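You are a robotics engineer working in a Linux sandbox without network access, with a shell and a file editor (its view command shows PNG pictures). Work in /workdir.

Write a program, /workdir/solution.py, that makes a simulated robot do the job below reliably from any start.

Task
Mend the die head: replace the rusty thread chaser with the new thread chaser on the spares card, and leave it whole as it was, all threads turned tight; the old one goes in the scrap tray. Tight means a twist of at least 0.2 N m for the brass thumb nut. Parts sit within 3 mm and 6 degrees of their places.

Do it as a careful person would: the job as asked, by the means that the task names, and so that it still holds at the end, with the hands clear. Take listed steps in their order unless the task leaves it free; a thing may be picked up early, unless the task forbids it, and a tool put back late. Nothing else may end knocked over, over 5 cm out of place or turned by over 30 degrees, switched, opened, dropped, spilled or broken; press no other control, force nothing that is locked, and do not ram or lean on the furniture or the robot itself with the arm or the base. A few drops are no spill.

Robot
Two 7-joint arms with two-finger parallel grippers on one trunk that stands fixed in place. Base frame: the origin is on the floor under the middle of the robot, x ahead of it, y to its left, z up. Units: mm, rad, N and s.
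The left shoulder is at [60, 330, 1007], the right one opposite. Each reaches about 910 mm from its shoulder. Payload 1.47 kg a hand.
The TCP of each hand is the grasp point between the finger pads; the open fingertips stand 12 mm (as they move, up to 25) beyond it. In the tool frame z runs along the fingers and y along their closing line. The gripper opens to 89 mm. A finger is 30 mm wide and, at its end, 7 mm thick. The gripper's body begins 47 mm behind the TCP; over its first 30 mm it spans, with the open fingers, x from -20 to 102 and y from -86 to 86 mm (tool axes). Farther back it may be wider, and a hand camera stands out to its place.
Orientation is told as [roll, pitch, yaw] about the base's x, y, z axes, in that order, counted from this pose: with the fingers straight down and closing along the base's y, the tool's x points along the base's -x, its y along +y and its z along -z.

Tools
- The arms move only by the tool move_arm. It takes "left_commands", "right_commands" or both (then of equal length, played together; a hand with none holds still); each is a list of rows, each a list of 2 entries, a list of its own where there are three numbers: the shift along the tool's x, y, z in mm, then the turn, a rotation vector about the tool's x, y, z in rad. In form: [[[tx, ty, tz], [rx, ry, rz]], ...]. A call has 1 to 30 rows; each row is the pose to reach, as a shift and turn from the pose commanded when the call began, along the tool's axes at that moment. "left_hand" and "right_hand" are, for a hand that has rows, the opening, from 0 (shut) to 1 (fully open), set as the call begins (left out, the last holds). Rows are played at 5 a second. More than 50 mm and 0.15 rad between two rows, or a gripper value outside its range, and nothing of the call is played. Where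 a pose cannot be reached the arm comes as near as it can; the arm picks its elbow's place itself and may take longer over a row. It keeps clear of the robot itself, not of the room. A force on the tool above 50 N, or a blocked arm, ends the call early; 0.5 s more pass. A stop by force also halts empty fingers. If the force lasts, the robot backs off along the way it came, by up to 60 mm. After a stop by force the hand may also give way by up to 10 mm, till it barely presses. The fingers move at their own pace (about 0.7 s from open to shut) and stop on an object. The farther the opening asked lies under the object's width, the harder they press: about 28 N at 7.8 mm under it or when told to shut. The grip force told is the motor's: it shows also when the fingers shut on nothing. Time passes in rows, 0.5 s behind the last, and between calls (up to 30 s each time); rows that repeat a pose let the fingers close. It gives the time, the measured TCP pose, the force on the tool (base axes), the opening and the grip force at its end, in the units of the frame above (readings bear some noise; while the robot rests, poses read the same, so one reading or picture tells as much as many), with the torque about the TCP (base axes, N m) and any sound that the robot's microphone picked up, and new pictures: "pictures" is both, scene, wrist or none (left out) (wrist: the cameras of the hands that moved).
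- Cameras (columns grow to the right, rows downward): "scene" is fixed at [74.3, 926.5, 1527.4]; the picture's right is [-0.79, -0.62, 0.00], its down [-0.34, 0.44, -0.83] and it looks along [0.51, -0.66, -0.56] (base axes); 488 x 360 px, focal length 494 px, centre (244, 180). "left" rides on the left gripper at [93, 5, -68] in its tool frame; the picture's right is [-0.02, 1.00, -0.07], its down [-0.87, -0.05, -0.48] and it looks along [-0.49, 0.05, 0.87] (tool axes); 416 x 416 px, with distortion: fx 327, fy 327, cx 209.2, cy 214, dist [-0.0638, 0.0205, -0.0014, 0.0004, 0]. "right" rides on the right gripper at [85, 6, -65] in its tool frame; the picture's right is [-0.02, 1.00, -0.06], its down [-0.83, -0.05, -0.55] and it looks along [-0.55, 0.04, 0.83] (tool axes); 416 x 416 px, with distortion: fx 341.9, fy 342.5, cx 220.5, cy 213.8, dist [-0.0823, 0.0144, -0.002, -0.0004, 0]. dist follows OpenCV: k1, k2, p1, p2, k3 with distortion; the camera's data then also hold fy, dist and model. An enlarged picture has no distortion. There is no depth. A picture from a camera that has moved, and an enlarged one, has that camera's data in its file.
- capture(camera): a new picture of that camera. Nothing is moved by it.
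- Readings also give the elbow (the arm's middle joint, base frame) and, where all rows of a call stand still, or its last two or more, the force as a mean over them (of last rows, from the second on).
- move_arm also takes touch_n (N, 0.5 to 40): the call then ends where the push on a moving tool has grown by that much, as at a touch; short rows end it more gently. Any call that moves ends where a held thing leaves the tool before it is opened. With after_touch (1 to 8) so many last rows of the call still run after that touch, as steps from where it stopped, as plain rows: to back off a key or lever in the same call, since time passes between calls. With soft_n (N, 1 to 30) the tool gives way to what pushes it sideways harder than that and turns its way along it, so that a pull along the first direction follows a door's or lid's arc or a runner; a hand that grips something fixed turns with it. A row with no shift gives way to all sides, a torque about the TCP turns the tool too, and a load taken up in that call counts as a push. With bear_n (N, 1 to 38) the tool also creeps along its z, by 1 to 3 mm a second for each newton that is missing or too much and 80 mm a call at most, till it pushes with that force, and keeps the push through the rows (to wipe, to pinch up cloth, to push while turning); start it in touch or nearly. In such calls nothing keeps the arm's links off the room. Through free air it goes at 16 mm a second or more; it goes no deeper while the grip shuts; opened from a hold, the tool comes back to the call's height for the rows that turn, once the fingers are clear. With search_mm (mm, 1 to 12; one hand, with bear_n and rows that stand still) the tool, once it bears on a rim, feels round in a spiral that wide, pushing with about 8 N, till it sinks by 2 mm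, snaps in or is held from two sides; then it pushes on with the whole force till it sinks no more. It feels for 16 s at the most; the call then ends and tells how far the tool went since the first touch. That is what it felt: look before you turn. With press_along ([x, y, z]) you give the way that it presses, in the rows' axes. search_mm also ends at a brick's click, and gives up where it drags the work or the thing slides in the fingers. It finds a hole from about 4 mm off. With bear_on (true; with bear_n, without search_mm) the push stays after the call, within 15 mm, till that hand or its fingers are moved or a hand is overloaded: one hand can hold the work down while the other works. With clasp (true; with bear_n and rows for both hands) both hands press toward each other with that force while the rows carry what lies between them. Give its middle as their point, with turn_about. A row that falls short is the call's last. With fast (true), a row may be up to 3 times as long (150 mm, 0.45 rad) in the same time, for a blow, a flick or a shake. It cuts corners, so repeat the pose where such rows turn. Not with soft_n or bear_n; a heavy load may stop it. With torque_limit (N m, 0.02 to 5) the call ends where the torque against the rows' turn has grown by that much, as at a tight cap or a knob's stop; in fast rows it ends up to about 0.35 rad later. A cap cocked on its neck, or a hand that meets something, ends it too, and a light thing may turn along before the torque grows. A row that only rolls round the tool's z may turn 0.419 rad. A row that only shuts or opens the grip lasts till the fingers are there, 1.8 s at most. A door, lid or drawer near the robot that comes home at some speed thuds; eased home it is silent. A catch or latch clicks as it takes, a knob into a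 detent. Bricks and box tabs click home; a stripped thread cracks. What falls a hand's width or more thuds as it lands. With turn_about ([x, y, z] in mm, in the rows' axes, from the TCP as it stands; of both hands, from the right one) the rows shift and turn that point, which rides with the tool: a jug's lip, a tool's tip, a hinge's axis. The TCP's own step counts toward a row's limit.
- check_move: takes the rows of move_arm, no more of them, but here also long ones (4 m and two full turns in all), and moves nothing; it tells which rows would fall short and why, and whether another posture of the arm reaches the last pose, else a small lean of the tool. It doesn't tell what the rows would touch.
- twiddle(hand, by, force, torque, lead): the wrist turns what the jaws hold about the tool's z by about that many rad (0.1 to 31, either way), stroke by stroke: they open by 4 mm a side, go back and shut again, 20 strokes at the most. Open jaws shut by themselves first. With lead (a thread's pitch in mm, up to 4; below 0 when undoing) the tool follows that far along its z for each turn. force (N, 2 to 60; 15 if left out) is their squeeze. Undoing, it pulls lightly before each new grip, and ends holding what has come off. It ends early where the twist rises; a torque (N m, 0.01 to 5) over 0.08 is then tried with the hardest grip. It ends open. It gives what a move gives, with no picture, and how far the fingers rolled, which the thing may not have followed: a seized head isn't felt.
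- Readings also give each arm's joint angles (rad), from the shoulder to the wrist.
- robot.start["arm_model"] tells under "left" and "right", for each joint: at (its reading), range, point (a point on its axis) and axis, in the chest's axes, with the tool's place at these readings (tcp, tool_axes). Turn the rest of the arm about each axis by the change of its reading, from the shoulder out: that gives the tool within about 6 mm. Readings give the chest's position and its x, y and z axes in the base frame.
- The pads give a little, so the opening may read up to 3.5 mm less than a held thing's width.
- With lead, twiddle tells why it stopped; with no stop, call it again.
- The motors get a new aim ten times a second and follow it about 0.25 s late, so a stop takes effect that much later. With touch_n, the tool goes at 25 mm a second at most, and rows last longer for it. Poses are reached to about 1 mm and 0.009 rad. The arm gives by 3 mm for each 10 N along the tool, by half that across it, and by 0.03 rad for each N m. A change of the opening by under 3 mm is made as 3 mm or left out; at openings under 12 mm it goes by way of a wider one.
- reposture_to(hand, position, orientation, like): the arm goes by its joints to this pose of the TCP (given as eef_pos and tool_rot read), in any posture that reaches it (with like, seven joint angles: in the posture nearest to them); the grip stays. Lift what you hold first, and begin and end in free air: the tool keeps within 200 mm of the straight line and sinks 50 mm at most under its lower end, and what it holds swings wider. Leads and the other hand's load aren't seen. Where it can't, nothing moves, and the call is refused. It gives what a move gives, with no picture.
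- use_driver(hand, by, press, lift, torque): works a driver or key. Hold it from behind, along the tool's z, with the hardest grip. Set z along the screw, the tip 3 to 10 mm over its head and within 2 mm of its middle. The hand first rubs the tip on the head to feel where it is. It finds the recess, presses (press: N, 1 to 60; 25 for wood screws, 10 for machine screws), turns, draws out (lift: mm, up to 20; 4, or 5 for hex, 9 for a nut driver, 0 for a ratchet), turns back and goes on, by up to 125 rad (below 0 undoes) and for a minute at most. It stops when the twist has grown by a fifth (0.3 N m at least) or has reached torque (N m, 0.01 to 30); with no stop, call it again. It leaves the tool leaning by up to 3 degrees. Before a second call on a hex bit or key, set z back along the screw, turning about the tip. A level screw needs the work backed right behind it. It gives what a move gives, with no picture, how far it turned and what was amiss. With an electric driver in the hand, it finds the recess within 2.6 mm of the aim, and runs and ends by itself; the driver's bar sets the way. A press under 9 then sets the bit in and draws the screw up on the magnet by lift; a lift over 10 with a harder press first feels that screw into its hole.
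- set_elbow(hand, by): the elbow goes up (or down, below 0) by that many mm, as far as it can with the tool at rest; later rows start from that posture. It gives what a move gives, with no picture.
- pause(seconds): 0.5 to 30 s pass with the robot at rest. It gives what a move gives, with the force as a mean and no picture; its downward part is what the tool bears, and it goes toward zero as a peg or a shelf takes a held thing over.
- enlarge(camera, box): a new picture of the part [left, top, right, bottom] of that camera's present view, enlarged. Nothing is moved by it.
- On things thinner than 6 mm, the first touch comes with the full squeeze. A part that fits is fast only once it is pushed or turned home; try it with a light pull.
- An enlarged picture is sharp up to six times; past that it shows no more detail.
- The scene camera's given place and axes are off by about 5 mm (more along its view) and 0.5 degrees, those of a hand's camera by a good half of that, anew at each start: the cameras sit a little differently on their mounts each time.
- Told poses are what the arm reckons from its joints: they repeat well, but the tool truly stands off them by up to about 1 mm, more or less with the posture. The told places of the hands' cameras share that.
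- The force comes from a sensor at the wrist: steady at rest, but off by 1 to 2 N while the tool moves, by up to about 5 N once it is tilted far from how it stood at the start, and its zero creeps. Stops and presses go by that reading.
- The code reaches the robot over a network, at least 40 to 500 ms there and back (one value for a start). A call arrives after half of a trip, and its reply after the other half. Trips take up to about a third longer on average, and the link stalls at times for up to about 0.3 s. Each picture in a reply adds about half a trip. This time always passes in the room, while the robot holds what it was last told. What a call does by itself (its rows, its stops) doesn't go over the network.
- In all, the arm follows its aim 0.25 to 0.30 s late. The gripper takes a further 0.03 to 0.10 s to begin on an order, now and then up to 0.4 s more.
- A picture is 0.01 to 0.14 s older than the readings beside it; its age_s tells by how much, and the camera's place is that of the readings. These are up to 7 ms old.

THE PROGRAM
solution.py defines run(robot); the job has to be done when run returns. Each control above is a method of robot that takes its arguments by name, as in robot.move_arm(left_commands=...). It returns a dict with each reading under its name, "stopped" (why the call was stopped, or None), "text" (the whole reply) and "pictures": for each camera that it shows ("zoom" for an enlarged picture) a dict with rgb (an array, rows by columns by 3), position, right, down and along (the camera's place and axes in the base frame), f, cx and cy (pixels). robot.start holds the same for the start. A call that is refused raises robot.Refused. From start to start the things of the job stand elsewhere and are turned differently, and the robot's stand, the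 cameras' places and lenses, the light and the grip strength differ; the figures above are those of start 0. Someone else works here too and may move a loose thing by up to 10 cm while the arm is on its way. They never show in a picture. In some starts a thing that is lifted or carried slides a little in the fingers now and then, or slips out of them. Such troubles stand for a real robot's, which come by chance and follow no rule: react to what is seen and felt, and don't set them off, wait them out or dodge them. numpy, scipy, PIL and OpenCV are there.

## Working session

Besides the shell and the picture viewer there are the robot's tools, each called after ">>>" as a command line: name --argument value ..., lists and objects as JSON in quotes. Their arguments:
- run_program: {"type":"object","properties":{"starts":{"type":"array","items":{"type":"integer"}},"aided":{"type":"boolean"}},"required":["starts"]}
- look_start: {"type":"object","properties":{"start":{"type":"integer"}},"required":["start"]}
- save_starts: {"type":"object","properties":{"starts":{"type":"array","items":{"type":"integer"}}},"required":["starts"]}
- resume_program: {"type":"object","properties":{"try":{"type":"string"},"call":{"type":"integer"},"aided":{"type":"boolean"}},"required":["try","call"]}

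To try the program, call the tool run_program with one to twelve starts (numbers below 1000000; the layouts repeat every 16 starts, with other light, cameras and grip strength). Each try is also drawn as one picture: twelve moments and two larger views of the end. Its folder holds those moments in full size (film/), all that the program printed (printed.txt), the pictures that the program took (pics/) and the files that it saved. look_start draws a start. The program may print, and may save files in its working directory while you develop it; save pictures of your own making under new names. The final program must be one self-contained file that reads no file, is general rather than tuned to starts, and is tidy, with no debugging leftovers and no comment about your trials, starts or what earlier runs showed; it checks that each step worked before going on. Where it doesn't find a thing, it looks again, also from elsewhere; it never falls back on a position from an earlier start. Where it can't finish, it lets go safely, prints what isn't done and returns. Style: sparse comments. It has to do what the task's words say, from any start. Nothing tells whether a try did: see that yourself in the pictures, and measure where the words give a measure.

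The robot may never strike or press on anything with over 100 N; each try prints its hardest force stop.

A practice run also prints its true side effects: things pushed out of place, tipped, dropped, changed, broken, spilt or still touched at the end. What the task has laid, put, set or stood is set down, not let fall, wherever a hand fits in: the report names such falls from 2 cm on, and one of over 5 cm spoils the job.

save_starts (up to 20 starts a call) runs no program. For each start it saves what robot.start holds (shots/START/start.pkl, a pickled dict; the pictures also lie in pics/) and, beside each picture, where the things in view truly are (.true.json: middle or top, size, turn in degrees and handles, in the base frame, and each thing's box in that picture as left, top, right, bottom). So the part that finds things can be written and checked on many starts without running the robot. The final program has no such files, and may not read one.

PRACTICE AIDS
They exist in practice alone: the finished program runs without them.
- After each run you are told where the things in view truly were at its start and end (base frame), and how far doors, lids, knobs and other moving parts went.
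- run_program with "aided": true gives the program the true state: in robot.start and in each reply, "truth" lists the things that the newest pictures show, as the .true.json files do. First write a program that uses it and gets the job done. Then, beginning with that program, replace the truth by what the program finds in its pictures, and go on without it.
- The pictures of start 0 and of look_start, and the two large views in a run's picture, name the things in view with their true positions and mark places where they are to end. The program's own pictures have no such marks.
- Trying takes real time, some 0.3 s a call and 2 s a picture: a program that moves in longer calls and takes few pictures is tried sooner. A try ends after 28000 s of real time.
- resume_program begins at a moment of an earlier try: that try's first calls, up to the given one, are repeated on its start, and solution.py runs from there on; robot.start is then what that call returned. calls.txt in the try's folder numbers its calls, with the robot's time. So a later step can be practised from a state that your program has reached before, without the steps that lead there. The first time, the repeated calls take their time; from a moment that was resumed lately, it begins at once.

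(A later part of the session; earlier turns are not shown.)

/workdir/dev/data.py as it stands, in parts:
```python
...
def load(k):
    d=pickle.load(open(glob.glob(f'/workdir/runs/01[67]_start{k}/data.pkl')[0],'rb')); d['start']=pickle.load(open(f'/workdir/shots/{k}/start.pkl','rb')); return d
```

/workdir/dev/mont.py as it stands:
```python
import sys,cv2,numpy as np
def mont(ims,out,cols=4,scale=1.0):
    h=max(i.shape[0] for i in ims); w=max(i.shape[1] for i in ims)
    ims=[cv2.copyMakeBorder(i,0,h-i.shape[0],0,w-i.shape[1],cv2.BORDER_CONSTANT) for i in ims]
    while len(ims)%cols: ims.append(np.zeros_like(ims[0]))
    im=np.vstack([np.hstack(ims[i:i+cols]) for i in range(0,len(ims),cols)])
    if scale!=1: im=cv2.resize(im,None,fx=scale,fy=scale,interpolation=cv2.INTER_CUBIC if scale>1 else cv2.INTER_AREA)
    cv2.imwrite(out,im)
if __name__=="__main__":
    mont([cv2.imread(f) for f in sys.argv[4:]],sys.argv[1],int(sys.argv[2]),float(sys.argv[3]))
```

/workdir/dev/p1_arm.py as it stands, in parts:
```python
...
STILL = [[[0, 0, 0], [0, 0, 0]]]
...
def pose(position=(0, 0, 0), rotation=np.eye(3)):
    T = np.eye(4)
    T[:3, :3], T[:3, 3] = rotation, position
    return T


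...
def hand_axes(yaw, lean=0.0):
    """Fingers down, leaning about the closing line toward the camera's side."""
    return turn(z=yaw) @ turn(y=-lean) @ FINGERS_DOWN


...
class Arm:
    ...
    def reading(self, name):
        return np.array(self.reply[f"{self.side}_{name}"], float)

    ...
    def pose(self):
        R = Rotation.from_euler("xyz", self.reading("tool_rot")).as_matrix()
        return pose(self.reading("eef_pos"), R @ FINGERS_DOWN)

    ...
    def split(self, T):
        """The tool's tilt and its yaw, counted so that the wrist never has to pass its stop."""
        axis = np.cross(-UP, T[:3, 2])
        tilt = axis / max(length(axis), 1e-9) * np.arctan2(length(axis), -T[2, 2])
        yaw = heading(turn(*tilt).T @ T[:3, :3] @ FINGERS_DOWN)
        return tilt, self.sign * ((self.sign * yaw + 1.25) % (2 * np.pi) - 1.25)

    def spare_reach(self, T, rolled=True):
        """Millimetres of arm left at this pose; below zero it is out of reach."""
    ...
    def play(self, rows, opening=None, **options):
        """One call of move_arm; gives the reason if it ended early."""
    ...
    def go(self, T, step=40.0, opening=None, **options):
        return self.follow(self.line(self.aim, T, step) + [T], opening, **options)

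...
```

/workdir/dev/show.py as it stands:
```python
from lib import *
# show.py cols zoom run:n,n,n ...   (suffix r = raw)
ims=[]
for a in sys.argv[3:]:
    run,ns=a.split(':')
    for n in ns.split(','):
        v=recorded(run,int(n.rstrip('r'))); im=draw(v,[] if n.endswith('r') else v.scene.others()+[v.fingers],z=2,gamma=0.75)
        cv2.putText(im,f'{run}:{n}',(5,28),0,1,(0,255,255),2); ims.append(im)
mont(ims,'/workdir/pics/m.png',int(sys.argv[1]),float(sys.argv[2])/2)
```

View /workdir/pics/m.png

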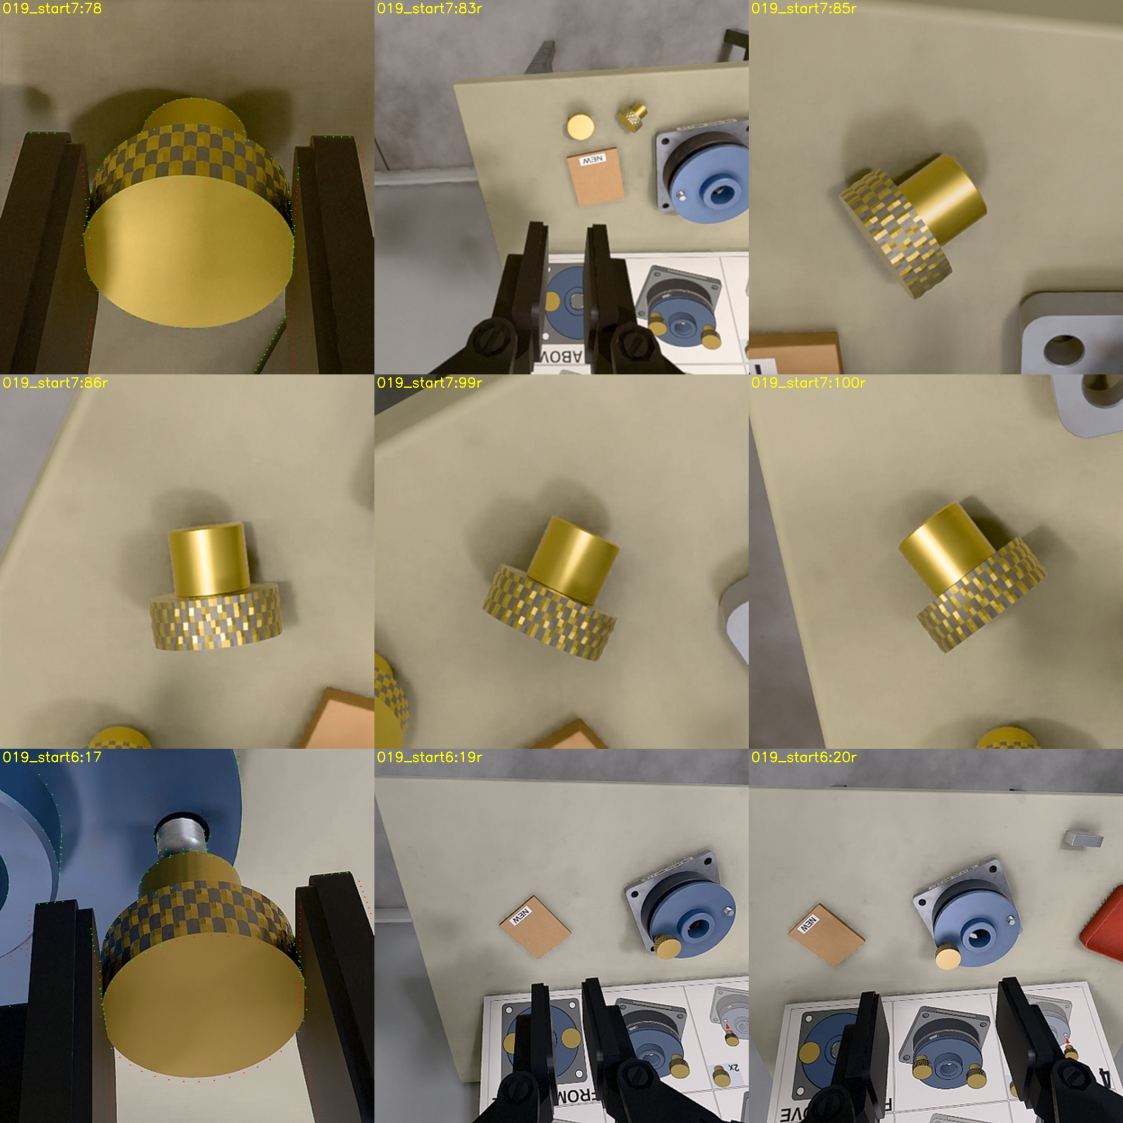

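```bash
cd /workdir && for k in 1 3 4 5 7; do echo == $k; grep -A4 "< offer" runs/019_start$k/log.txt | grep -E "^ *[0-9]+ [lr] [0-9]{1,2} .*(touch_n|bear_n)|went since" | sed 's/^ *//; s/stopped in row/STOP/; s/(.*hand).*//' | cut -c1-170; done; grep -n "" runs/019_start8/calls.txt | sed -n '205,222p' | cut -c1-150
```

```text
== 1
443 r 19 [676.8 6.4 818.0 y-79.2 t0.4] e [0. 0. 0.] F [ 0.3 -0.9  0.6] M 0.0 w 11.6 {'touch_n': 4} STOP 10 
454 r 5 [677.5 6.5 807.2 y-78.9 t0.2] e [0. 0. 0.] F [ 0.2 -1.6  1.1] M -0.02 w 11.6 {'bear_n': 8, 'search_mm': 2.5} STOP 5 
["right joints allow a turn about the tool's z of: [4.538, -1.92]", 'the right tool went since the first touch: [1.0, 0.2, -0.1]', 'STOP 5 
496 r 21 [672.6 34.9 824.4 y25.1 t7.1] e [0. 0. 0.] F [ 0.5  0.3 -1.1] M -0.02 w 38.1 {'touch_n': 4} STOP 21 
498 r 4 [672.6 35.0 841.1 y25.1 t7.2] e [0.  0.1 0.7] F [ 0.  -0.3  0.5] M 0.01 w 50.0 {'touch_n': 15}  
574 l 9 [692.9 68.2 842.2 y131.5 t0.2] e [0. 0. 0.] F [ 0.8  0.4 -0.1] M -0.01 w 26.9 {'touch_n': 3.5} STOP 8 
703 l 9 [649.0 4.4 842.0 y120.7 t0.4] e [0. 0. 0.] F [ 1.3 -0.3 -0.2] M 0.0 w 26.9 {'touch_n': 3.5} STOP 8 
== 3
408 l 19 [645.4 109.8 811.3 y-144.0 t0.2] e [0. 0. 0.] F [-0.7 -0.1 -0.1] M 0.0 w 11.1 {'touch_n': 4} STOP 19 
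411 l 4 [645.3 110.3 827.3 y-144.0 t0.2] e [-0.1  0.5  0. ] F [-0.9 -0.1  0.4] M 0.0 w 16.5 {'touch_n': 15}  
456 l 21 [667.1 125.9 825.4 y21.2 t0.2] e [0. 0. 0.] F [-1.   0.2 -2.5] M 0.0 w 36.9 {'touch_n': 4} STOP 20 
459 l 4 [666.8 125.6 841.5 y21.6 t0.3] e [-0.3 -0.3  0.1] F [-0.5 -0.1  0.4] M 0.0 w 48.3 {'touch_n': 15}  
488 l 9 [629.8 132.2 844.3 y131.9 t0.6] e [0. 0. 0.] F [-0.6 -0.5  0.2] M -0.01 w 25.5 {'touch_n': 3.5} STOP 8 
631 l 9 [703.5 120.1 844.9 y131.6 t0.3] e [0. 0. 0.] F [-0.4  0.   0. ] M -0.01 w 26.1 {'touch_n': 3.5} STOP 8 
== 4
453 r 19 [606.0 -27.0 807.3 y-129.3 t0.1] e [0. 0. 0.] F [-0.2 -0.3  0.2] M -0.03 w 11.6 {'touch_n': 4} STOP 19 
456 r 4 [606.0 -27.0 823.0 y-129.8 t0.1] e [ 0.  -0.  -0.3] F [-0.3 -0.1 -0.5] M -0.03 w 16.8 {'touch_n': 15}  
575 l 21 [623.3 -5.7 821.5 y5.9 t0.1] e [0. 0. 0.] F [ 0.8  0.1 -1.9] M 0.0 w 39.3 {'touch_n': 4} STOP 21 
578 l 4 [623.2 -6.1 838.0 y5.9 t0.1] e [-0.1 -0.4  0.5] F [0.3 0.4 0.1] M -0.01 w 49.6 {'touch_n': 15}  
607 l 9 [619.7 33.3 841.2 y125.9 t0.3] e [0. 0. 0.] F [0.3 0.4 0.4] M -0.01 w 27.2 {'touch_n': 3.5} STOP 8 
772 r 9 [626.8 -44.5 841.7 y34.4 t0.2] e [0. 0. 0.] F [ 0.1  0.2 -0.4] M -0.01 w 27.2 {'touch_n': 3.5} STOP 9 
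== 5
597 r 19 [704.6 -25.4 807.6 y-140.8 t6.8] e [0. 0. 0.] F [-0.1  0.1  0.9] M 0.0 w 11.2 {'touch_n': 4} STOP 19 
600 r 4 [703.8 -25.6 823.8 y-140.8 t6.8] e [-0.8 -0.2  0.2] F [-0.2  0.1  0.4] M -0.01 w 16.5 {'touch_n': 15}  
640 r 21 [684.3 -42.6 820.3 y-64.7 t0.3] e [0. 0. 0.] F [-0.2  0.2 -1.1] M -0.01 w 36.7 {'touch_n': 4} STOP 21 
642 r 4 [684.6 -42.8 836.7 y-64.7 t0.3] e [ 0.3 -0.2  0.4] F [0.1 0.1 0.6] M -0.01 w 48.4 {'touch_n': 15}  
673 r 9 [687.7 -4.6 842.8 y34.4 t6.2] e [0. 0. 0.] F [-0.3  0.1  0.4] M -0.01 w 26.0 {'touch_n': 3.5} STOP 7 
984 r 9 [680.9 -78.6 842.4 y28.5 t0.3] e [0. 0. 0.] F [0.2 0.  0.3] M 0.0 w 25.5 {'touch_n': 3.5} STOP 6 
== 7
623 l 19 [666.8 -14.8 801.7 y57.7 t0.4] e [0. 0. 0.] F [2.  0.9 0.9] M 0.0 w 11.5 {'touch_n': 4} STOP 19 
626 l 4 [666.2 -15.2 817.5 y57.7 t0.5] e [-0.6 -0.4 -0.2] F [ 1.4  0.7 -0.1] M 0.0 w 16.9 {'touch_n': 15}  
744 l 21 [650.8 -39.2 817.1 y12.1 t0.4] e [0. 0. 0.] F [ 1.4  0.8 -2.2] M 0.0 w 38.9 {'touch_n': 4} STOP 21 
747 l 4 [650.7 -38.8 833.0 y12.1 t0.4] e [-0.1  0.4 -0.1] F [1.3 0.7 0.2] M 0.0 w 49.7 {'touch_n': 15}  
900 r 9 [642.8 -0.2 839.0 y40.1 t0.6] e [0. 0. 0.] F [ 1.8  0.2 -1. ] M -0.01 w 26.6 {'touch_n': 3.5} STOP 5 
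```

```bash
cd /workdir && cat dev/base.py | head -60; python3 - <<'E'
import pickle,numpy as np
np.set_printoptions(precision=2,suppress=True)
import glob
d=pickle.load(open(sorted(glob.glob('shots/*/start.pkl'))[0],'rb'))
for s in('left','right'):
    m=d['arm_model'][s]
    print(s,{k:(v if k!='joints' else None) for k,v in m.items()} if isinstance(m,dict) else '')
    for j in (m['joints'] if isinstance(m,dict) and 'joints' in m else m): print(j)
E
```

```text
import pickle
import numpy as np
import cv2
from scipy.spatial.transform import Rotation as Rot

R0 = np.diag([-1.0, 1.0, -1.0])
STILL = [[[0, 0, 0], [0, 0, 0]]]


def down(yaw=0.0, pitch=0.0):
    return Rot.from_euler("xyz", [0, pitch, yaw]).as_matrix() @ R0


class Arm:
    def __init__(self, robot, side):
        self.robot, self.side = robot, side
        self.last = robot.start
        if side + "_eef_pos" not in self.last:
            self.last = robot.pause(seconds=0.5)
        self.sync()

    def sync(self):
        self.cp, self.cR = self.pos, self.rot

    @property
    def pos(self):
        return np.array(self.last[self.side + "_eef_pos"], float)

    @property
    def rot(self):
        return Rot.from_euler("xyz", self.last[self.side + "_tool_rot"]).as_matrix() @ R0

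    def rows(self, pos, rot, step=40.0, turn=0.13):
        R = self.cR
        t = R.T @ (np.asarray(pos, float) - self.cp)
        w = Rot.from_matrix(R.T @ rot).as_rotvec()
        n = max(1, int(np.ceil(max(np.linalg.norm(t) / step, np.linalg.norm(w) / turn))))
        return [[(t * k / n).tolist(), (w * k / n).tolist()] for k in range(1, n + 1)]

    def play(self, rows, hand=None, **kw):
        kw[self.side + "_commands"] = rows
        if hand is not None:
            kw[self.side + "_hand"] = hand
        self.last = self.robot.move_arm(**kw)
        if self.last["stopped"] or "out of reach" in self.last["text"] or "bear_n" in kw or "soft_n" in kw:
            self.sync()
        else:
            self.cp = self.cp + self.cR @ np.array(rows[-1][0])
            self.cR = self.cR @ Rot.from_rotvec(rows[-1][1]).as_matrix()
        return self.last

    def go(self, pos, rot=None, step=40.0, **kw):
        return self.play(self.rows(pos, self.cR if rot is None else rot, step), **kw)

    def roll(self, by, dz=0.0, wait=0, step=0.4, **kw):
        n = int(np.ceil(abs(by) / step))
        return self.play(STILL * wait + [[[0, 0, dz * k / n], [0, 0, by * k / n]] for k in range(1, n + 1)], **kw)

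    def show(self, tag=""):
        r, s = self.last, self.side
left {'at': [1.54427, -0.79814, -1.02067, 2.0738, -0.65467, 1.5605, -2.437], 'range': [[-3.05433, 3.05433], [-2.02458, 2.05949], [-3.05433, 3.05433], [-0.05236, 3.15905], [-3.05433, 3.05433], [-1.65806, 3.10669], [-3.05433, 3.05433]], 'point': [[60.0, 330.0, 0.0], [60.0, 330.0, 0.0], [54.4, 539.7, 204.5], [99.7, 521.8, 224.2], [392.3, 336.7, 282.7], [392.3, 336.7, 282.7], [450.4, 287.4, 185.8]], 'axis': [[0.0, 0.0, -1.0], [0.9997, 0.0265, 0.0], [0.019, -0.7159, -0.698], [0.5069, 0.6086, -0.6104], [-0.7642, 0.6449, 0.0084], [0.6449, 0.7643, -0.002], [-0.0001, 0.0027, 1.0]], 'slides': [False, False, False, False, False, False, False], 'tcp': [450.4, 287.0, 36.0], 'tool_axes': [[-1.0, -0.0037, -0.0001], [-0.0037, 1.0, -0.0027], [0.0001, -0.0027, -1.0]]}
at
range
point
axis
slides
tcp
tool_axes
right {'at': [0.7388, -0.14155, -0.22672, 1.94552, -0.03281, 1.33378, -2.62061], 'range': [[-3.05433, 3.05433], [-2.02458, 2.05949], [-3.05433, 3.05433], [-0.05236, 3.15905], [-3.05433, 3.05433], [-1.65806, 3.10669], [-3.05433, 3.05433]], 'point': [[60.0, -330.0, 0.0], [60.0, -330.0, 0.0], [29.4, -357.8, 290.1], [74.8, -332.4, 297.3], [380.5, -159.6, 292.3], [380.5, -159.6, 292.3], [446.4, -121.7, 195.3]], 'axis': [[0.0, 0.0, 1.0], [-0.6734, 0.7393, 0.0], [-0.1043, -0.095, 0.99], [-0.4916, 0.8702, 0.0317], [0.8428, 0.4846, -0.2344], [-0.4985, 0.8669, -0.0002], [0.0005, 0.0001, -1.0]], 'slides': [False, False, False, False, False, False, False], 'tcp': [446.5, -121.7, 45.5], 'tool_axes': [[-1.0, -0.0008, -0.0005], [-0.0008, 1.0, 0.0001], [0.0005, 0.0001, -1.0]]}
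at
range
point
axis
slides
tcp
tool_axes
```

```bash
cd /workdir && head -5 runs/019_start8/calls.txt | cut -c1-200; wc -l runs/019_start8/calls.txt; tail -26 runs/019_start8/calls.txt | head -8 | cut -c1-160; sed -n '262,284p' runs/019_start8/log.txt | cut -c1-200; cat dev/pk.py
```

```text
1 6.1 s reposture_to
2 7.3 s move_arm
3 9.8 s move_arm
4 12.1 s move_arm
5 12.4 s enlarge
189 runs/019_start8/calls.txt
164 306.8 s move_arm
165 307.9 s move_arm
166 310.3 s move_arm
167 311.6 s move_arm
168 313.0 s move_arm
169 314.7 s move_arm
170 314.9 s enlarge
171 318.2 s move_arm
           look 20
       > park
         > carry (24)
         > carry (24)
           318 l 18 [648.8 1.6 863.0 y77.9 t0.3] e [0. 0. 0.] F [-0.1  0.  -1.5] M -0.01 w 27.4   SHORT
           ['left hand out of reach, approached as far as the arm can: row 11 (row 11: joint 1 at its end (1 is at the shoulder); short by 3.0 mm and 0.052 rad)', "left joints allow a turn about the t
           !! carry Trouble('the left arm fell short')
         !! park Trouble('the left arm fell short')
       !! remove_nut Trouble('the left arm fell short')
     > recover thumb nut@[638.3 31.8 798.0 y0.0 t0.0] the left arm fell short
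       320 l 3 [648.9 1.7 863.2 y78.0 t0.3] e [0.1 0.1 0.2] F [ 0.2  0.2 -1.4] M 0.0 w 27.4   
       321 l 2 [648.9 1.7 863.2 y78.0 t0.3] e [0. 0. 0.] F [ 0.3  0.2 -1.4] M -0.01 w 27.4   
     > park
       > carry (24)
       > carry (24)
         322 l 8 [649.2 1.6 862.7 y76.1 t0.3] e [0. 0. 0.] F [ 0.2  0.3 -1. ] M 0.0 w 27.4   SHORT
         ['left hand out of reach, approached as far as the arm can: row 1 (row 1: joint 1 at its end (1 is at the shoulder); short by 4.0 mm and 0.07 rad)', "left joints allow a turn about the tool's
         !! carry Trouble('the left arm fell short')
       !! park Trouble('the left arm fell short')
     > recover thumb nut@[638.3 31.8 798.0 y0.0 t0.0] the left arm fell short
       323 l 3 [649.2 1.7 862.9 y76.1 t0.3] e [0.  0.1 0.2] F [ 0.3  0.4 -1.1] M 0.0 w 27.4   
       324 l 2 [649.2 1.7 862.8 y76.1 t0.3] e [ 0.   0.  -0.1] F [ 0.   0.2 -1.2] M 0.0 w 27.4   
     > park
import sys,pickle
sys.path.insert(0,'/workdir/dev')
from mont import mont
def pic(f):
    r=pickle.load(open(f,'rb'))
    return list(r['pictures'].values())[0] if 'pictures' in r else r
if __name__=="__main__":
    mont([pic(sys.argv[3]+'/'+n+'.pkl')['rgb'][:,:,::-1].copy() for n in sys.argv[4:]],'/workdir/pics/m.png',int(sys.argv[1]),float(sys.argv[2]))
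```

```bash
cd /workdir && cp -r dev dev_v1 && cat dev/p1_arm.py > solution.py && cat >> solution.py <<'E'
np.set_printoptions(precision=2,suppress=True,linewidth=200)
def run(robot):
    robot.start.setdefault("pictures",{})
    robot.start["pictures"]["left"]=robot.capture(camera="left")["pictures"]["left"]
    a=Arm(robot,"left")
    def show(t): print(t,round(a.reply["time_s"]),a.reading("eef_pos"),a.reading("tool_rot"),a.reading("joint angles"),a.reading("elbow"),[l[:160] for l in a.reply["text"].split("\n") if not l.startswith(("left_","right_","chest","time","left joints"))])
    def elbow(by):
        try: a.reply=robot.set_elbow(hand="left",by=by); show(f"elbow {by}")
        except robot.Refused as e: print("refused",e)
    show("start")
    elbow(500); elbow(200); elbow(200)
    a.play(STILL*2); show("still")
    P=a.aim[:3,3]+[0,20,20]
    for k in range(4):
        for y in (-0.4,2.3):
            a.go(pose(P,hand_axes(y))); show(f"yaw {y}")
    elbow(200)
    a.go(pose(P,hand_axes(-0.4))); show("back")
    elbow(200)
    for yaw,lean in ((1.57,-1.1),(2.3,-1.1),(3.14,-1.1),(2.3,-1.3),(2.3,0.45),(1.0,-1.1)):
        T=pose((600,150,880),hand_axes(yaw,lean))
        a.go(T); show(f"{yaw} {lean} spare {a.spare_reach(T):.0f}")
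    print(robot.check_move(left_commands=[[[0,0,400],[0,0,0]]]))
E
```

```text
(no output)
```

>>> resume_program --try "019_start8" --call 171

```text
start 8: the program ran to its end; ended at 388 s after 23 calls; force stops 0; side effects: none; picture: runs/020_start8/film.png
truly, at the start (base frame, mm): die head body middle [648.0, 70.0, 761.0], turned -105.0 degrees; thread chaser middle [626.0, 57.0, 766.0], turned -150.0 degrees; thread chaser middle [674.0, 184.0, 741.0], turned 121.0 degrees; die head cover middle [648.0, 70.0, 786.0], turned -105.0 degrees; brass thumb nut middle [659.0, 107.0, 794.0], turned -105.0 degrees; brass thumb nut middle [638.0, 32.0, 794.0], turned -105.0 degrees; scrap tray top [603.0, 322.0, 734.0], turned -74.0 degrees; spares card middle [643.0, -91.0, 733.0], turned -95.0 degrees
truly, at the end (base frame, mm): die head body middle [648.0, 70.0, 761.0], turned -105.0 degrees; thread chaser middle [674.0, 184.0, 741.0], turned 121.0 degrees; die head cover middle [648.0, 70.0, 786.0], turned -105.0 degrees; brass thumb nut middle [610.0, -16.0, 742.0], turned -70.0 degrees; brass thumb nut middle [685.0, -117.0, 742.0], turned -12.0 degrees; scrap tray top [603.0, 322.0, 734.0], turned -74.0 degrees; scrap tray middle [603.0, 322.0, 743.0], turned -74.0 degrees; leaflet middle [882.0, 118.0, 870.0], turned -81.0 degrees; spares card middle [640.0, -90.0, 733.0], turned -97.0 degrees
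[ 3.06 -1.36 -1.6   1.05 -1.38  1.65 -0.81] [ 350.2  301.1 1067. ] []
yaw -0.4 326 [648.9  21.4 883.2] [-0.   -0.01 -0.4 ] [ 2.99 -1.35 -1.55  1.1  -1.38  1.69 -2.57] [ 349.9  319.9 1073.9] []
yaw 2.3 332 [649.1  21.6 883.7] [-0.    0.    2.29] [ 3.   -1.29 -1.64  1.1  -1.29  1.64  0.11] [ 347.   318.  1084.9] []
yaw -0.4 337 [649.   22.  882.8] [-0.01  0.   -0.4 ] [ 3.   -1.35 -1.55  1.09 -1.38  1.7  -2.58] [ 350.   317.9 1072.9] []
yaw 2.3 343 [648.5  21.7 883.3] [0.  0.  2.3] [ 3.   -1.29 -1.63  1.09 -1.29  1.64  0.11] [ 347.2  318.  1084. ] []
yaw -0.4 344 [648.5  21.8 882.9] [0.   0.   1.65] [ 3.   -1.31 -1.61  1.09 -1.31  1.66 -0.53] [ 347.9  318.3 1081.9] ['stopped in row 6 (left hand): the held thing left the tool; the commanded pose is now the measured one']
yaw 2.3 346 [648.6  21.7 882.8] [0.  0.  2.3] [ 3.   -1.28 -1.66  1.09 -1.27  1.63  0.11] [ 346.   318.2 1087.1] []
yaw -0.4 352 [648.5  21.9 883.1] [-0.   0.  -0.4] [ 3.   -1.34 -1.55  1.09 -1.37  1.69 -2.58] [ 350.1  319.  1074. ] []
yaw 2.3 358 [649.   21.5 883.3] [-0.   0.   2.3] [ 3.   -1.28 -1.65  1.09 -1.28  1.63  0.11] [ 347.1  318.  1085.8] []
elbow 200 359 [649.   21.9 883.4] [-0.   0.   2.3] [ 3.05 -1.09 -1.97  1.11 -0.97  1.46  0.04] [ 333.1  308.  1123. ] ['left hand out of reach, approached as far as the arm can: row 1']
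back 364 [648.7  21.6 883.2] [-0.  -0.  -0.4] [ 3.   -1.23 -1.73  1.1  -1.2   1.58 -2.6 ] [ 344.1  316.9 1096. ] []
elbow 200 366 [648.4  20.7 883.7] [ 0.   0.  -0.4] [ 3.05 -1.09 -1.97  1.11 -0.97  1.46 -2.65] [ 332.9  306.9 1124.1] ['left hand out of reach, approached as far as the arm can: row 1']
1.57 -1.1 spare 175 370 [600.4 149.9 879.7] [0.01 1.1  1.58] [ 2.05 -1.36 -1.77  1.94 -0.28  0.74 -1.44] [ 238.9  561.9 1059.1] []
2.3 -1.1 spare 302 373 [599.6 150.5 880. ] [0.  1.1 2.3] [ 2.09 -0.99 -1.92  2.45 -0.2  -0.39 -0.99] [ 229.9  525.9 1152. ] []
3.14 -1.1 spare 314 376 [600.3 150.  879.6] [-0.01  1.1   3.13] [ 2.91 -0.81 -2.19  2.3   0.74 -1.25 -0.74] [ 295.8  342.1 1188. ] []
2.3 -1.3 spare 306 380 [599.6 150.1 879.7] [-0.01  1.3   2.29] [ 2.09 -1.21 -2.03  2.42 -0.61 -0.52 -0.86] [ 240.   552.  1090.1] []
2.3 0.45 spare 33 383 [600.  150.  879.2] [-0.   -0.45  2.3 ] [ 3.06 -1.01 -2.17  1.06 -0.84  1.85 -0.1 ] [ 326.8  308.  1137. ] []
1.0 -1.1 spare 48 388 [599.9 150.5 879.8] [-0.   1.1  1. ] [ 2.45 -1.6  -1.57  1.21 -0.49  1.62 -1.61] [319.  476.9 999.1] []
{'stopped': None, 'text': 'every row is in reach', 'every row is in reach': '', 'pictures': {}}
```

```bash
cd /workdir && cat dev/p1_arm.py > solution.py && cat >> solution.py <<'E'
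np.set_printoptions(precision=2,suppress=True,linewidth=200)
def run(robot):
  f=open("log.txt","w")
  robot.start.setdefault("pictures",{})
  for side in ("left","right"):
    robot.start["pictures"][side]=robot.capture(camera=side)["pictures"][side]
  arms=[Arm(robot,s) for s in ("left","right")]
  for a in arms:
    a.reply=robot.reposture_to(hand=a.side, position=a.rest[:3, 3].tolist(),orientation=[0, 0, 0.3 * a.sign], like=[-1.0,0.6,1.3,2.1,-0.5,1.5,-2.4]); a.aim=a.pose
  for a in arms:
    s=a.sign
    def show(t): print(a.side[0],t,a.reading("joint angles"),a.reading("elbow").round(),[l[60:160] for l in a.reply["text"].split("\n") if "reach" in l],file=f,flush=True)
    show("rest")
    for k in range(2):
        for x,y,z,yaw,lean in ((570,270,995,0,0),(520,-60,995,0,0),(650,0,880,-0.4,0),(650,0,880,2.3,0),(620,-120,880,0.5,0),(600,250,880,3,0),(600,150,880,1.8,-1.1),(600,150,880,2.6,-1.1),(560,300,880,0,0.45)):
            a.go(pose((x,s*y,z),hand_axes(s*yaw,lean))); show((x,y,z,yaw,lean))
        a.go(a.rest); show("rest")
E
```

```text
(no output)
```

>>> resume_program --try "019_start8" --call 3

```text
start 8: the program ran to its end; ended at 161 s after 44 calls; force stops 0; side effects: none; picture: runs/021_start8/film.png
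truly, at the start (base frame, mm): die head body middle [648.0, 70.0, 761.0], turned -105.0 degrees; thread chaser middle [626.0, 57.0, 766.0], turned -150.0 degrees; thread chaser middle [674.0, 184.0, 741.0], turned 121.0 degrees; die head cover middle [648.0, 70.0, 786.0], turned -105.0 degrees; brass thumb nut middle [659.0, 107.0, 794.0], turned -105.0 degrees; brass thumb nut middle [638.0, 32.0, 794.0], turned -105.0 degrees; scrap tray top [603.0, 322.0, 734.0], turned -74.0 degrees; spares card middle [643.0, -91.0, 733.0], turned -95.0 degrees
truly, at the end (base frame, mm): die head body middle [648.0, 70.0, 761.0], turned -105.0 degrees; thread chaser middle [674.0, 184.0, 741.0], turned 121.0 degrees; die head cover middle [648.0, 70.0, 786.0], turned -105.0 degrees; brass thumb nut middle [659.0, 107.0, 794.0], turned -105.0 degrees; brass thumb nut middle [638.0, 32.0, 794.0], turned -105.0 degrees; scrap tray top [603.0, 322.0, 734.0], turned -74.0 degrees; scrap tray middle [603.0, 322.0, 743.0], turned -74.0 degrees; spares card middle [643.0, -91.0, 733.0], turned -95.0 degrees; leaflet middle [882.0, 118.0, 870.0], turned -81.0 degrees
```

```bash
cd /workdir && cat runs/021_start8/log.txt; cd dev; export OMP_NUM_THREADS=1; grep -n "look\|> take" ../runs/019_start7/log.txt | sed -n '48,72p' | tr -s ' ' | tr '\n' ' '; python3 show.py 3 0.9 019_start7:46,49,13r,58,61,14r
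```

```text
l rest [-1.78  1.02  2.18  2.3  -0.78  1.58 -2.14] [  54.  567. 1187.] []
l (570, 270, 995, 0, 0) [-1.06  0.85  1.67  1.74 -0.84  1.53 -2.45] [ 211.  495. 1203.] []
l (520, -60, 995, 0, 0) [-0.07  0.86  1.33  1.29 -0.82  1.57 -2.01] [ 294.  296. 1188.] []
l (650, 0, 880, -0.4, 0) [-0.02  1.13  1.17  1.02 -0.98  1.49 -2.66] [ 335.  286. 1112.] []
l (650, 0, 880, 2.3, 0) [ 0.07  1.    0.88  1.04 -0.72  1.38 -0.03] [ 322.  272. 1136.] []
l (620, -120, 880, 0.5, 0) [ 0.51  1.25  0.81  0.42 -0.75  1.58 -1.77] [ 294.  155. 1064.] ['w 15 (row 15: the arm is stretched; short by 6.0 mm and 0.07 rad)']
l (600, 250, 880, 3, 0) [-0.35  0.39  0.56  1.86 -0.25  0.95  0.17] [ 212.  356. 1261.] []
l (600, 150, 880, 1.8, -1.1) [-1.12  1.09  1.31  2.15  0.16  0.39 -1.64] [ 222.  547. 1130.] []
l (600, 150, 880, 2.6, -1.1) [-0.89  1.1   1.35  2.48  0.34 -0.84 -1.31] [ 268.  505. 1129.] []
l (560, 300, 880, 0, 0.45) [-1.03  0.05  1.07  2.48 -0.28  0.19 -2.86] [ 120.  340. 1298.] []
l rest [-0.27 -0.45  0.21  2.37  0.1   1.21 -2.96] [ -14.  298. 1293.] []
l (570, 270, 995, 0, 0) [-0.17  0.13  0.31  1.81 -0.04  1.2  -2.99] [ 150.  329. 1291.] []
l (520, -60, 995, 0, 0) [ 0.34  0.5   0.51  1.36 -0.24  1.35 -2.3 ] [ 221.  247. 1243.] []
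l (650, 0, 880, -0.4, 0) [ 0.24  0.87  0.47  1.08 -0.38  1.27 -2.86] [ 301.  245. 1160.] []
l (650, 0, 880, 2.3, 0) [ 0.49  0.82  0.03  1.09 -0.03  1.23 -0.32] [ 280.  210. 1168.] []
l (620, -120, 880, 0.5, 0) [ 0.85  1.28 -0.98  0.4   0.93  1.61 -2.13] [ 284.  142. 1062.] []
l (600, 250, 880, 3, 0) [ 1.23  1.04 -1.49  1.81  1.07  1.38 -0.65] [ 195.  108. 1152.] []
l (600, 150, 880, 1.8, -1.1) [ 0.89  0.69 -1.05  2.06  1.78  1.55 -2.37] [ 226.  198. 1215.] []
l (600, 150, 880, 2.6, -1.1) [ 1.47  0.51 -1.21  2.37  2.55  0.76 -2.33] [ 125.  176. 1253.] []
l (560, 300, 880, 0, 0.45) [ 1.49  2.06 -1.86  2.47  2.25  1.79 -3.06] [131.  69. 883.] ['w 17 (row 17: joint 2, 7 at its end (1 is at the shoulder); short by 3.0 mm and 0.07 rad)']
l rest [ 1.49  2.05 -1.87  2.47  2.23  1.81 -3.06] [133.  68. 886.] ['w 1 (row 1: joint 2, 7 at its end (1 is at the shoulder); short by 28.0 mm and 0.105 rad)']
r rest [-1.77  1.02  2.17  2.29 -0.78  1.59 -2.14] [  56. -568. 1186.] []
r (570, 270, 995, 0, 0) [-1.07  0.85  1.68  1.75 -0.85  1.53 -2.44] [ 210. -496. 1203.] []
r (520, -60, 995, 0, 0) [-0.08  0.86  1.34  1.3  -0.83  1.57 -2.  ] [ 293. -297. 1189.] []
r (650, 0, 880, -0.4, 0) [-0.02  1.13  1.17  1.02 -0.99  1.49 -2.65] [ 335. -286. 1113.] []
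r (650, 0, 880, 2.3, 0) [ 0.06  1.02  0.92  1.04 -0.75  1.39 -0.02] [ 323. -274. 1134.] []
r (620, -120, 880, 0.5, 0) [ 0.54  1.29  0.87  0.34 -0.83  1.62 -1.78] [ 288. -145. 1056.] ['ow 15 (row 15: the arm is stretched; short by 5.0 mm and 0.052 rad)']
r (600, 250, 880, 3, 0) [-0.52  0.44  0.75  1.86 -0.36  0.98  0.25] [ 216. -378. 1256.] []
r (600, 150, 880, 1.8, -1.1) [-1.17  1.27  1.35  2.15 -0.26  0.4  -1.34] [ 218. -571. 1082.] []
r (600, 150, 880, 2.6, -1.1) [-0.79  0.85  1.13  2.51  0.09 -0.8  -0.88] [ 259. -463. 1185.] []
r (560, 300, 880, 0, 0.45) [-1.4   0.2   1.4   2.44 -0.7   0.26 -2.54] [ 122. -386. 1293.] []
r rest [-2.13  0.7   2.32  2.34 -0.51  1.35 -2.4 ] [   7. -487. 1254.] []
r (570, 270, 995, 0, 0) [-1.01  0.35  1.29  1.8  -0.35  1.26 -2.77] [ 164. -400. 1277.] []
r (520, -60, 995, 0, 0) [ 0.03  0.67  1.02  1.33 -0.56  1.44 -2.12] [ 261. -280. 1220.] []
r (650, 0, 880, -0.4, 0) [ 0.05  1.    0.9   1.06 -0.74  1.37 -2.72] [ 322. -275. 1136.] []
r (650, 0, 880, 2.3, 0) [ 0.21  0.88  0.53  1.08 -0.42  1.27 -0.14] [ 303. -250. 1158.] []
r (620, -120, 880, 0.5, 0) [ 0.58  1.22  0.5   0.41 -0.47  1.54 -1.87] [ 290. -150. 1064.] []
r (600, 250, 880, 3, 0) [ 0.1   0.34  0.04  1.87 -0.02  0.94  0.02] [ 205. -312. 1266.] []
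r (600, 150, 880, 1.8, -1.1) [-0.48  0.47  0.55  2.05  1.26  0.88 -2.32] [ 225. -385. 1249.] []
r (600, 150, 880, 2.6, -1.1) [-0.25  0.25  0.53  2.27  2.69  0.45 -2.97] [ 179. -333. 1280.] []
r (560, 300, 880, 0, 0.45) [ 1.64  1.37 -1.67  2.43  2.01  1.22 -3.06] [  91.  -41. 1071.] ['ow 15 (row 15: the arm would meet the other arm; short by 6.0 mm and 0.122 rad)']
r rest [ 1.65  1.39 -1.69  2.44  1.99  1.25 -3.06] [  90.  -40. 1066.] ['ow 1 (row 1: the arm would meet the other arm; short by 21.0 mm and 0.087 rad)']
610: look 42 613: look 43 636: look 44 652: look 45 674: > take new thread chaser@[551.2 134.7 737.4 y-27.2 t0.0] 675: look 46 684: look 47 688: look 48 689: look 49 717: look 50 733: look 51 753: > take new thread chaser@[713.9 69.6 738.2 y29.9 t0.0] 754: look 52 763: look 53 767: look 54 768: look 55 793: look 56 799: look 57 809: > take cover@[621.6 91.3 737.9 y121.1 t0.0] 810: look 58 819: look 59 823: look 60 824: look 61 852: look 62 854: look 63 
```

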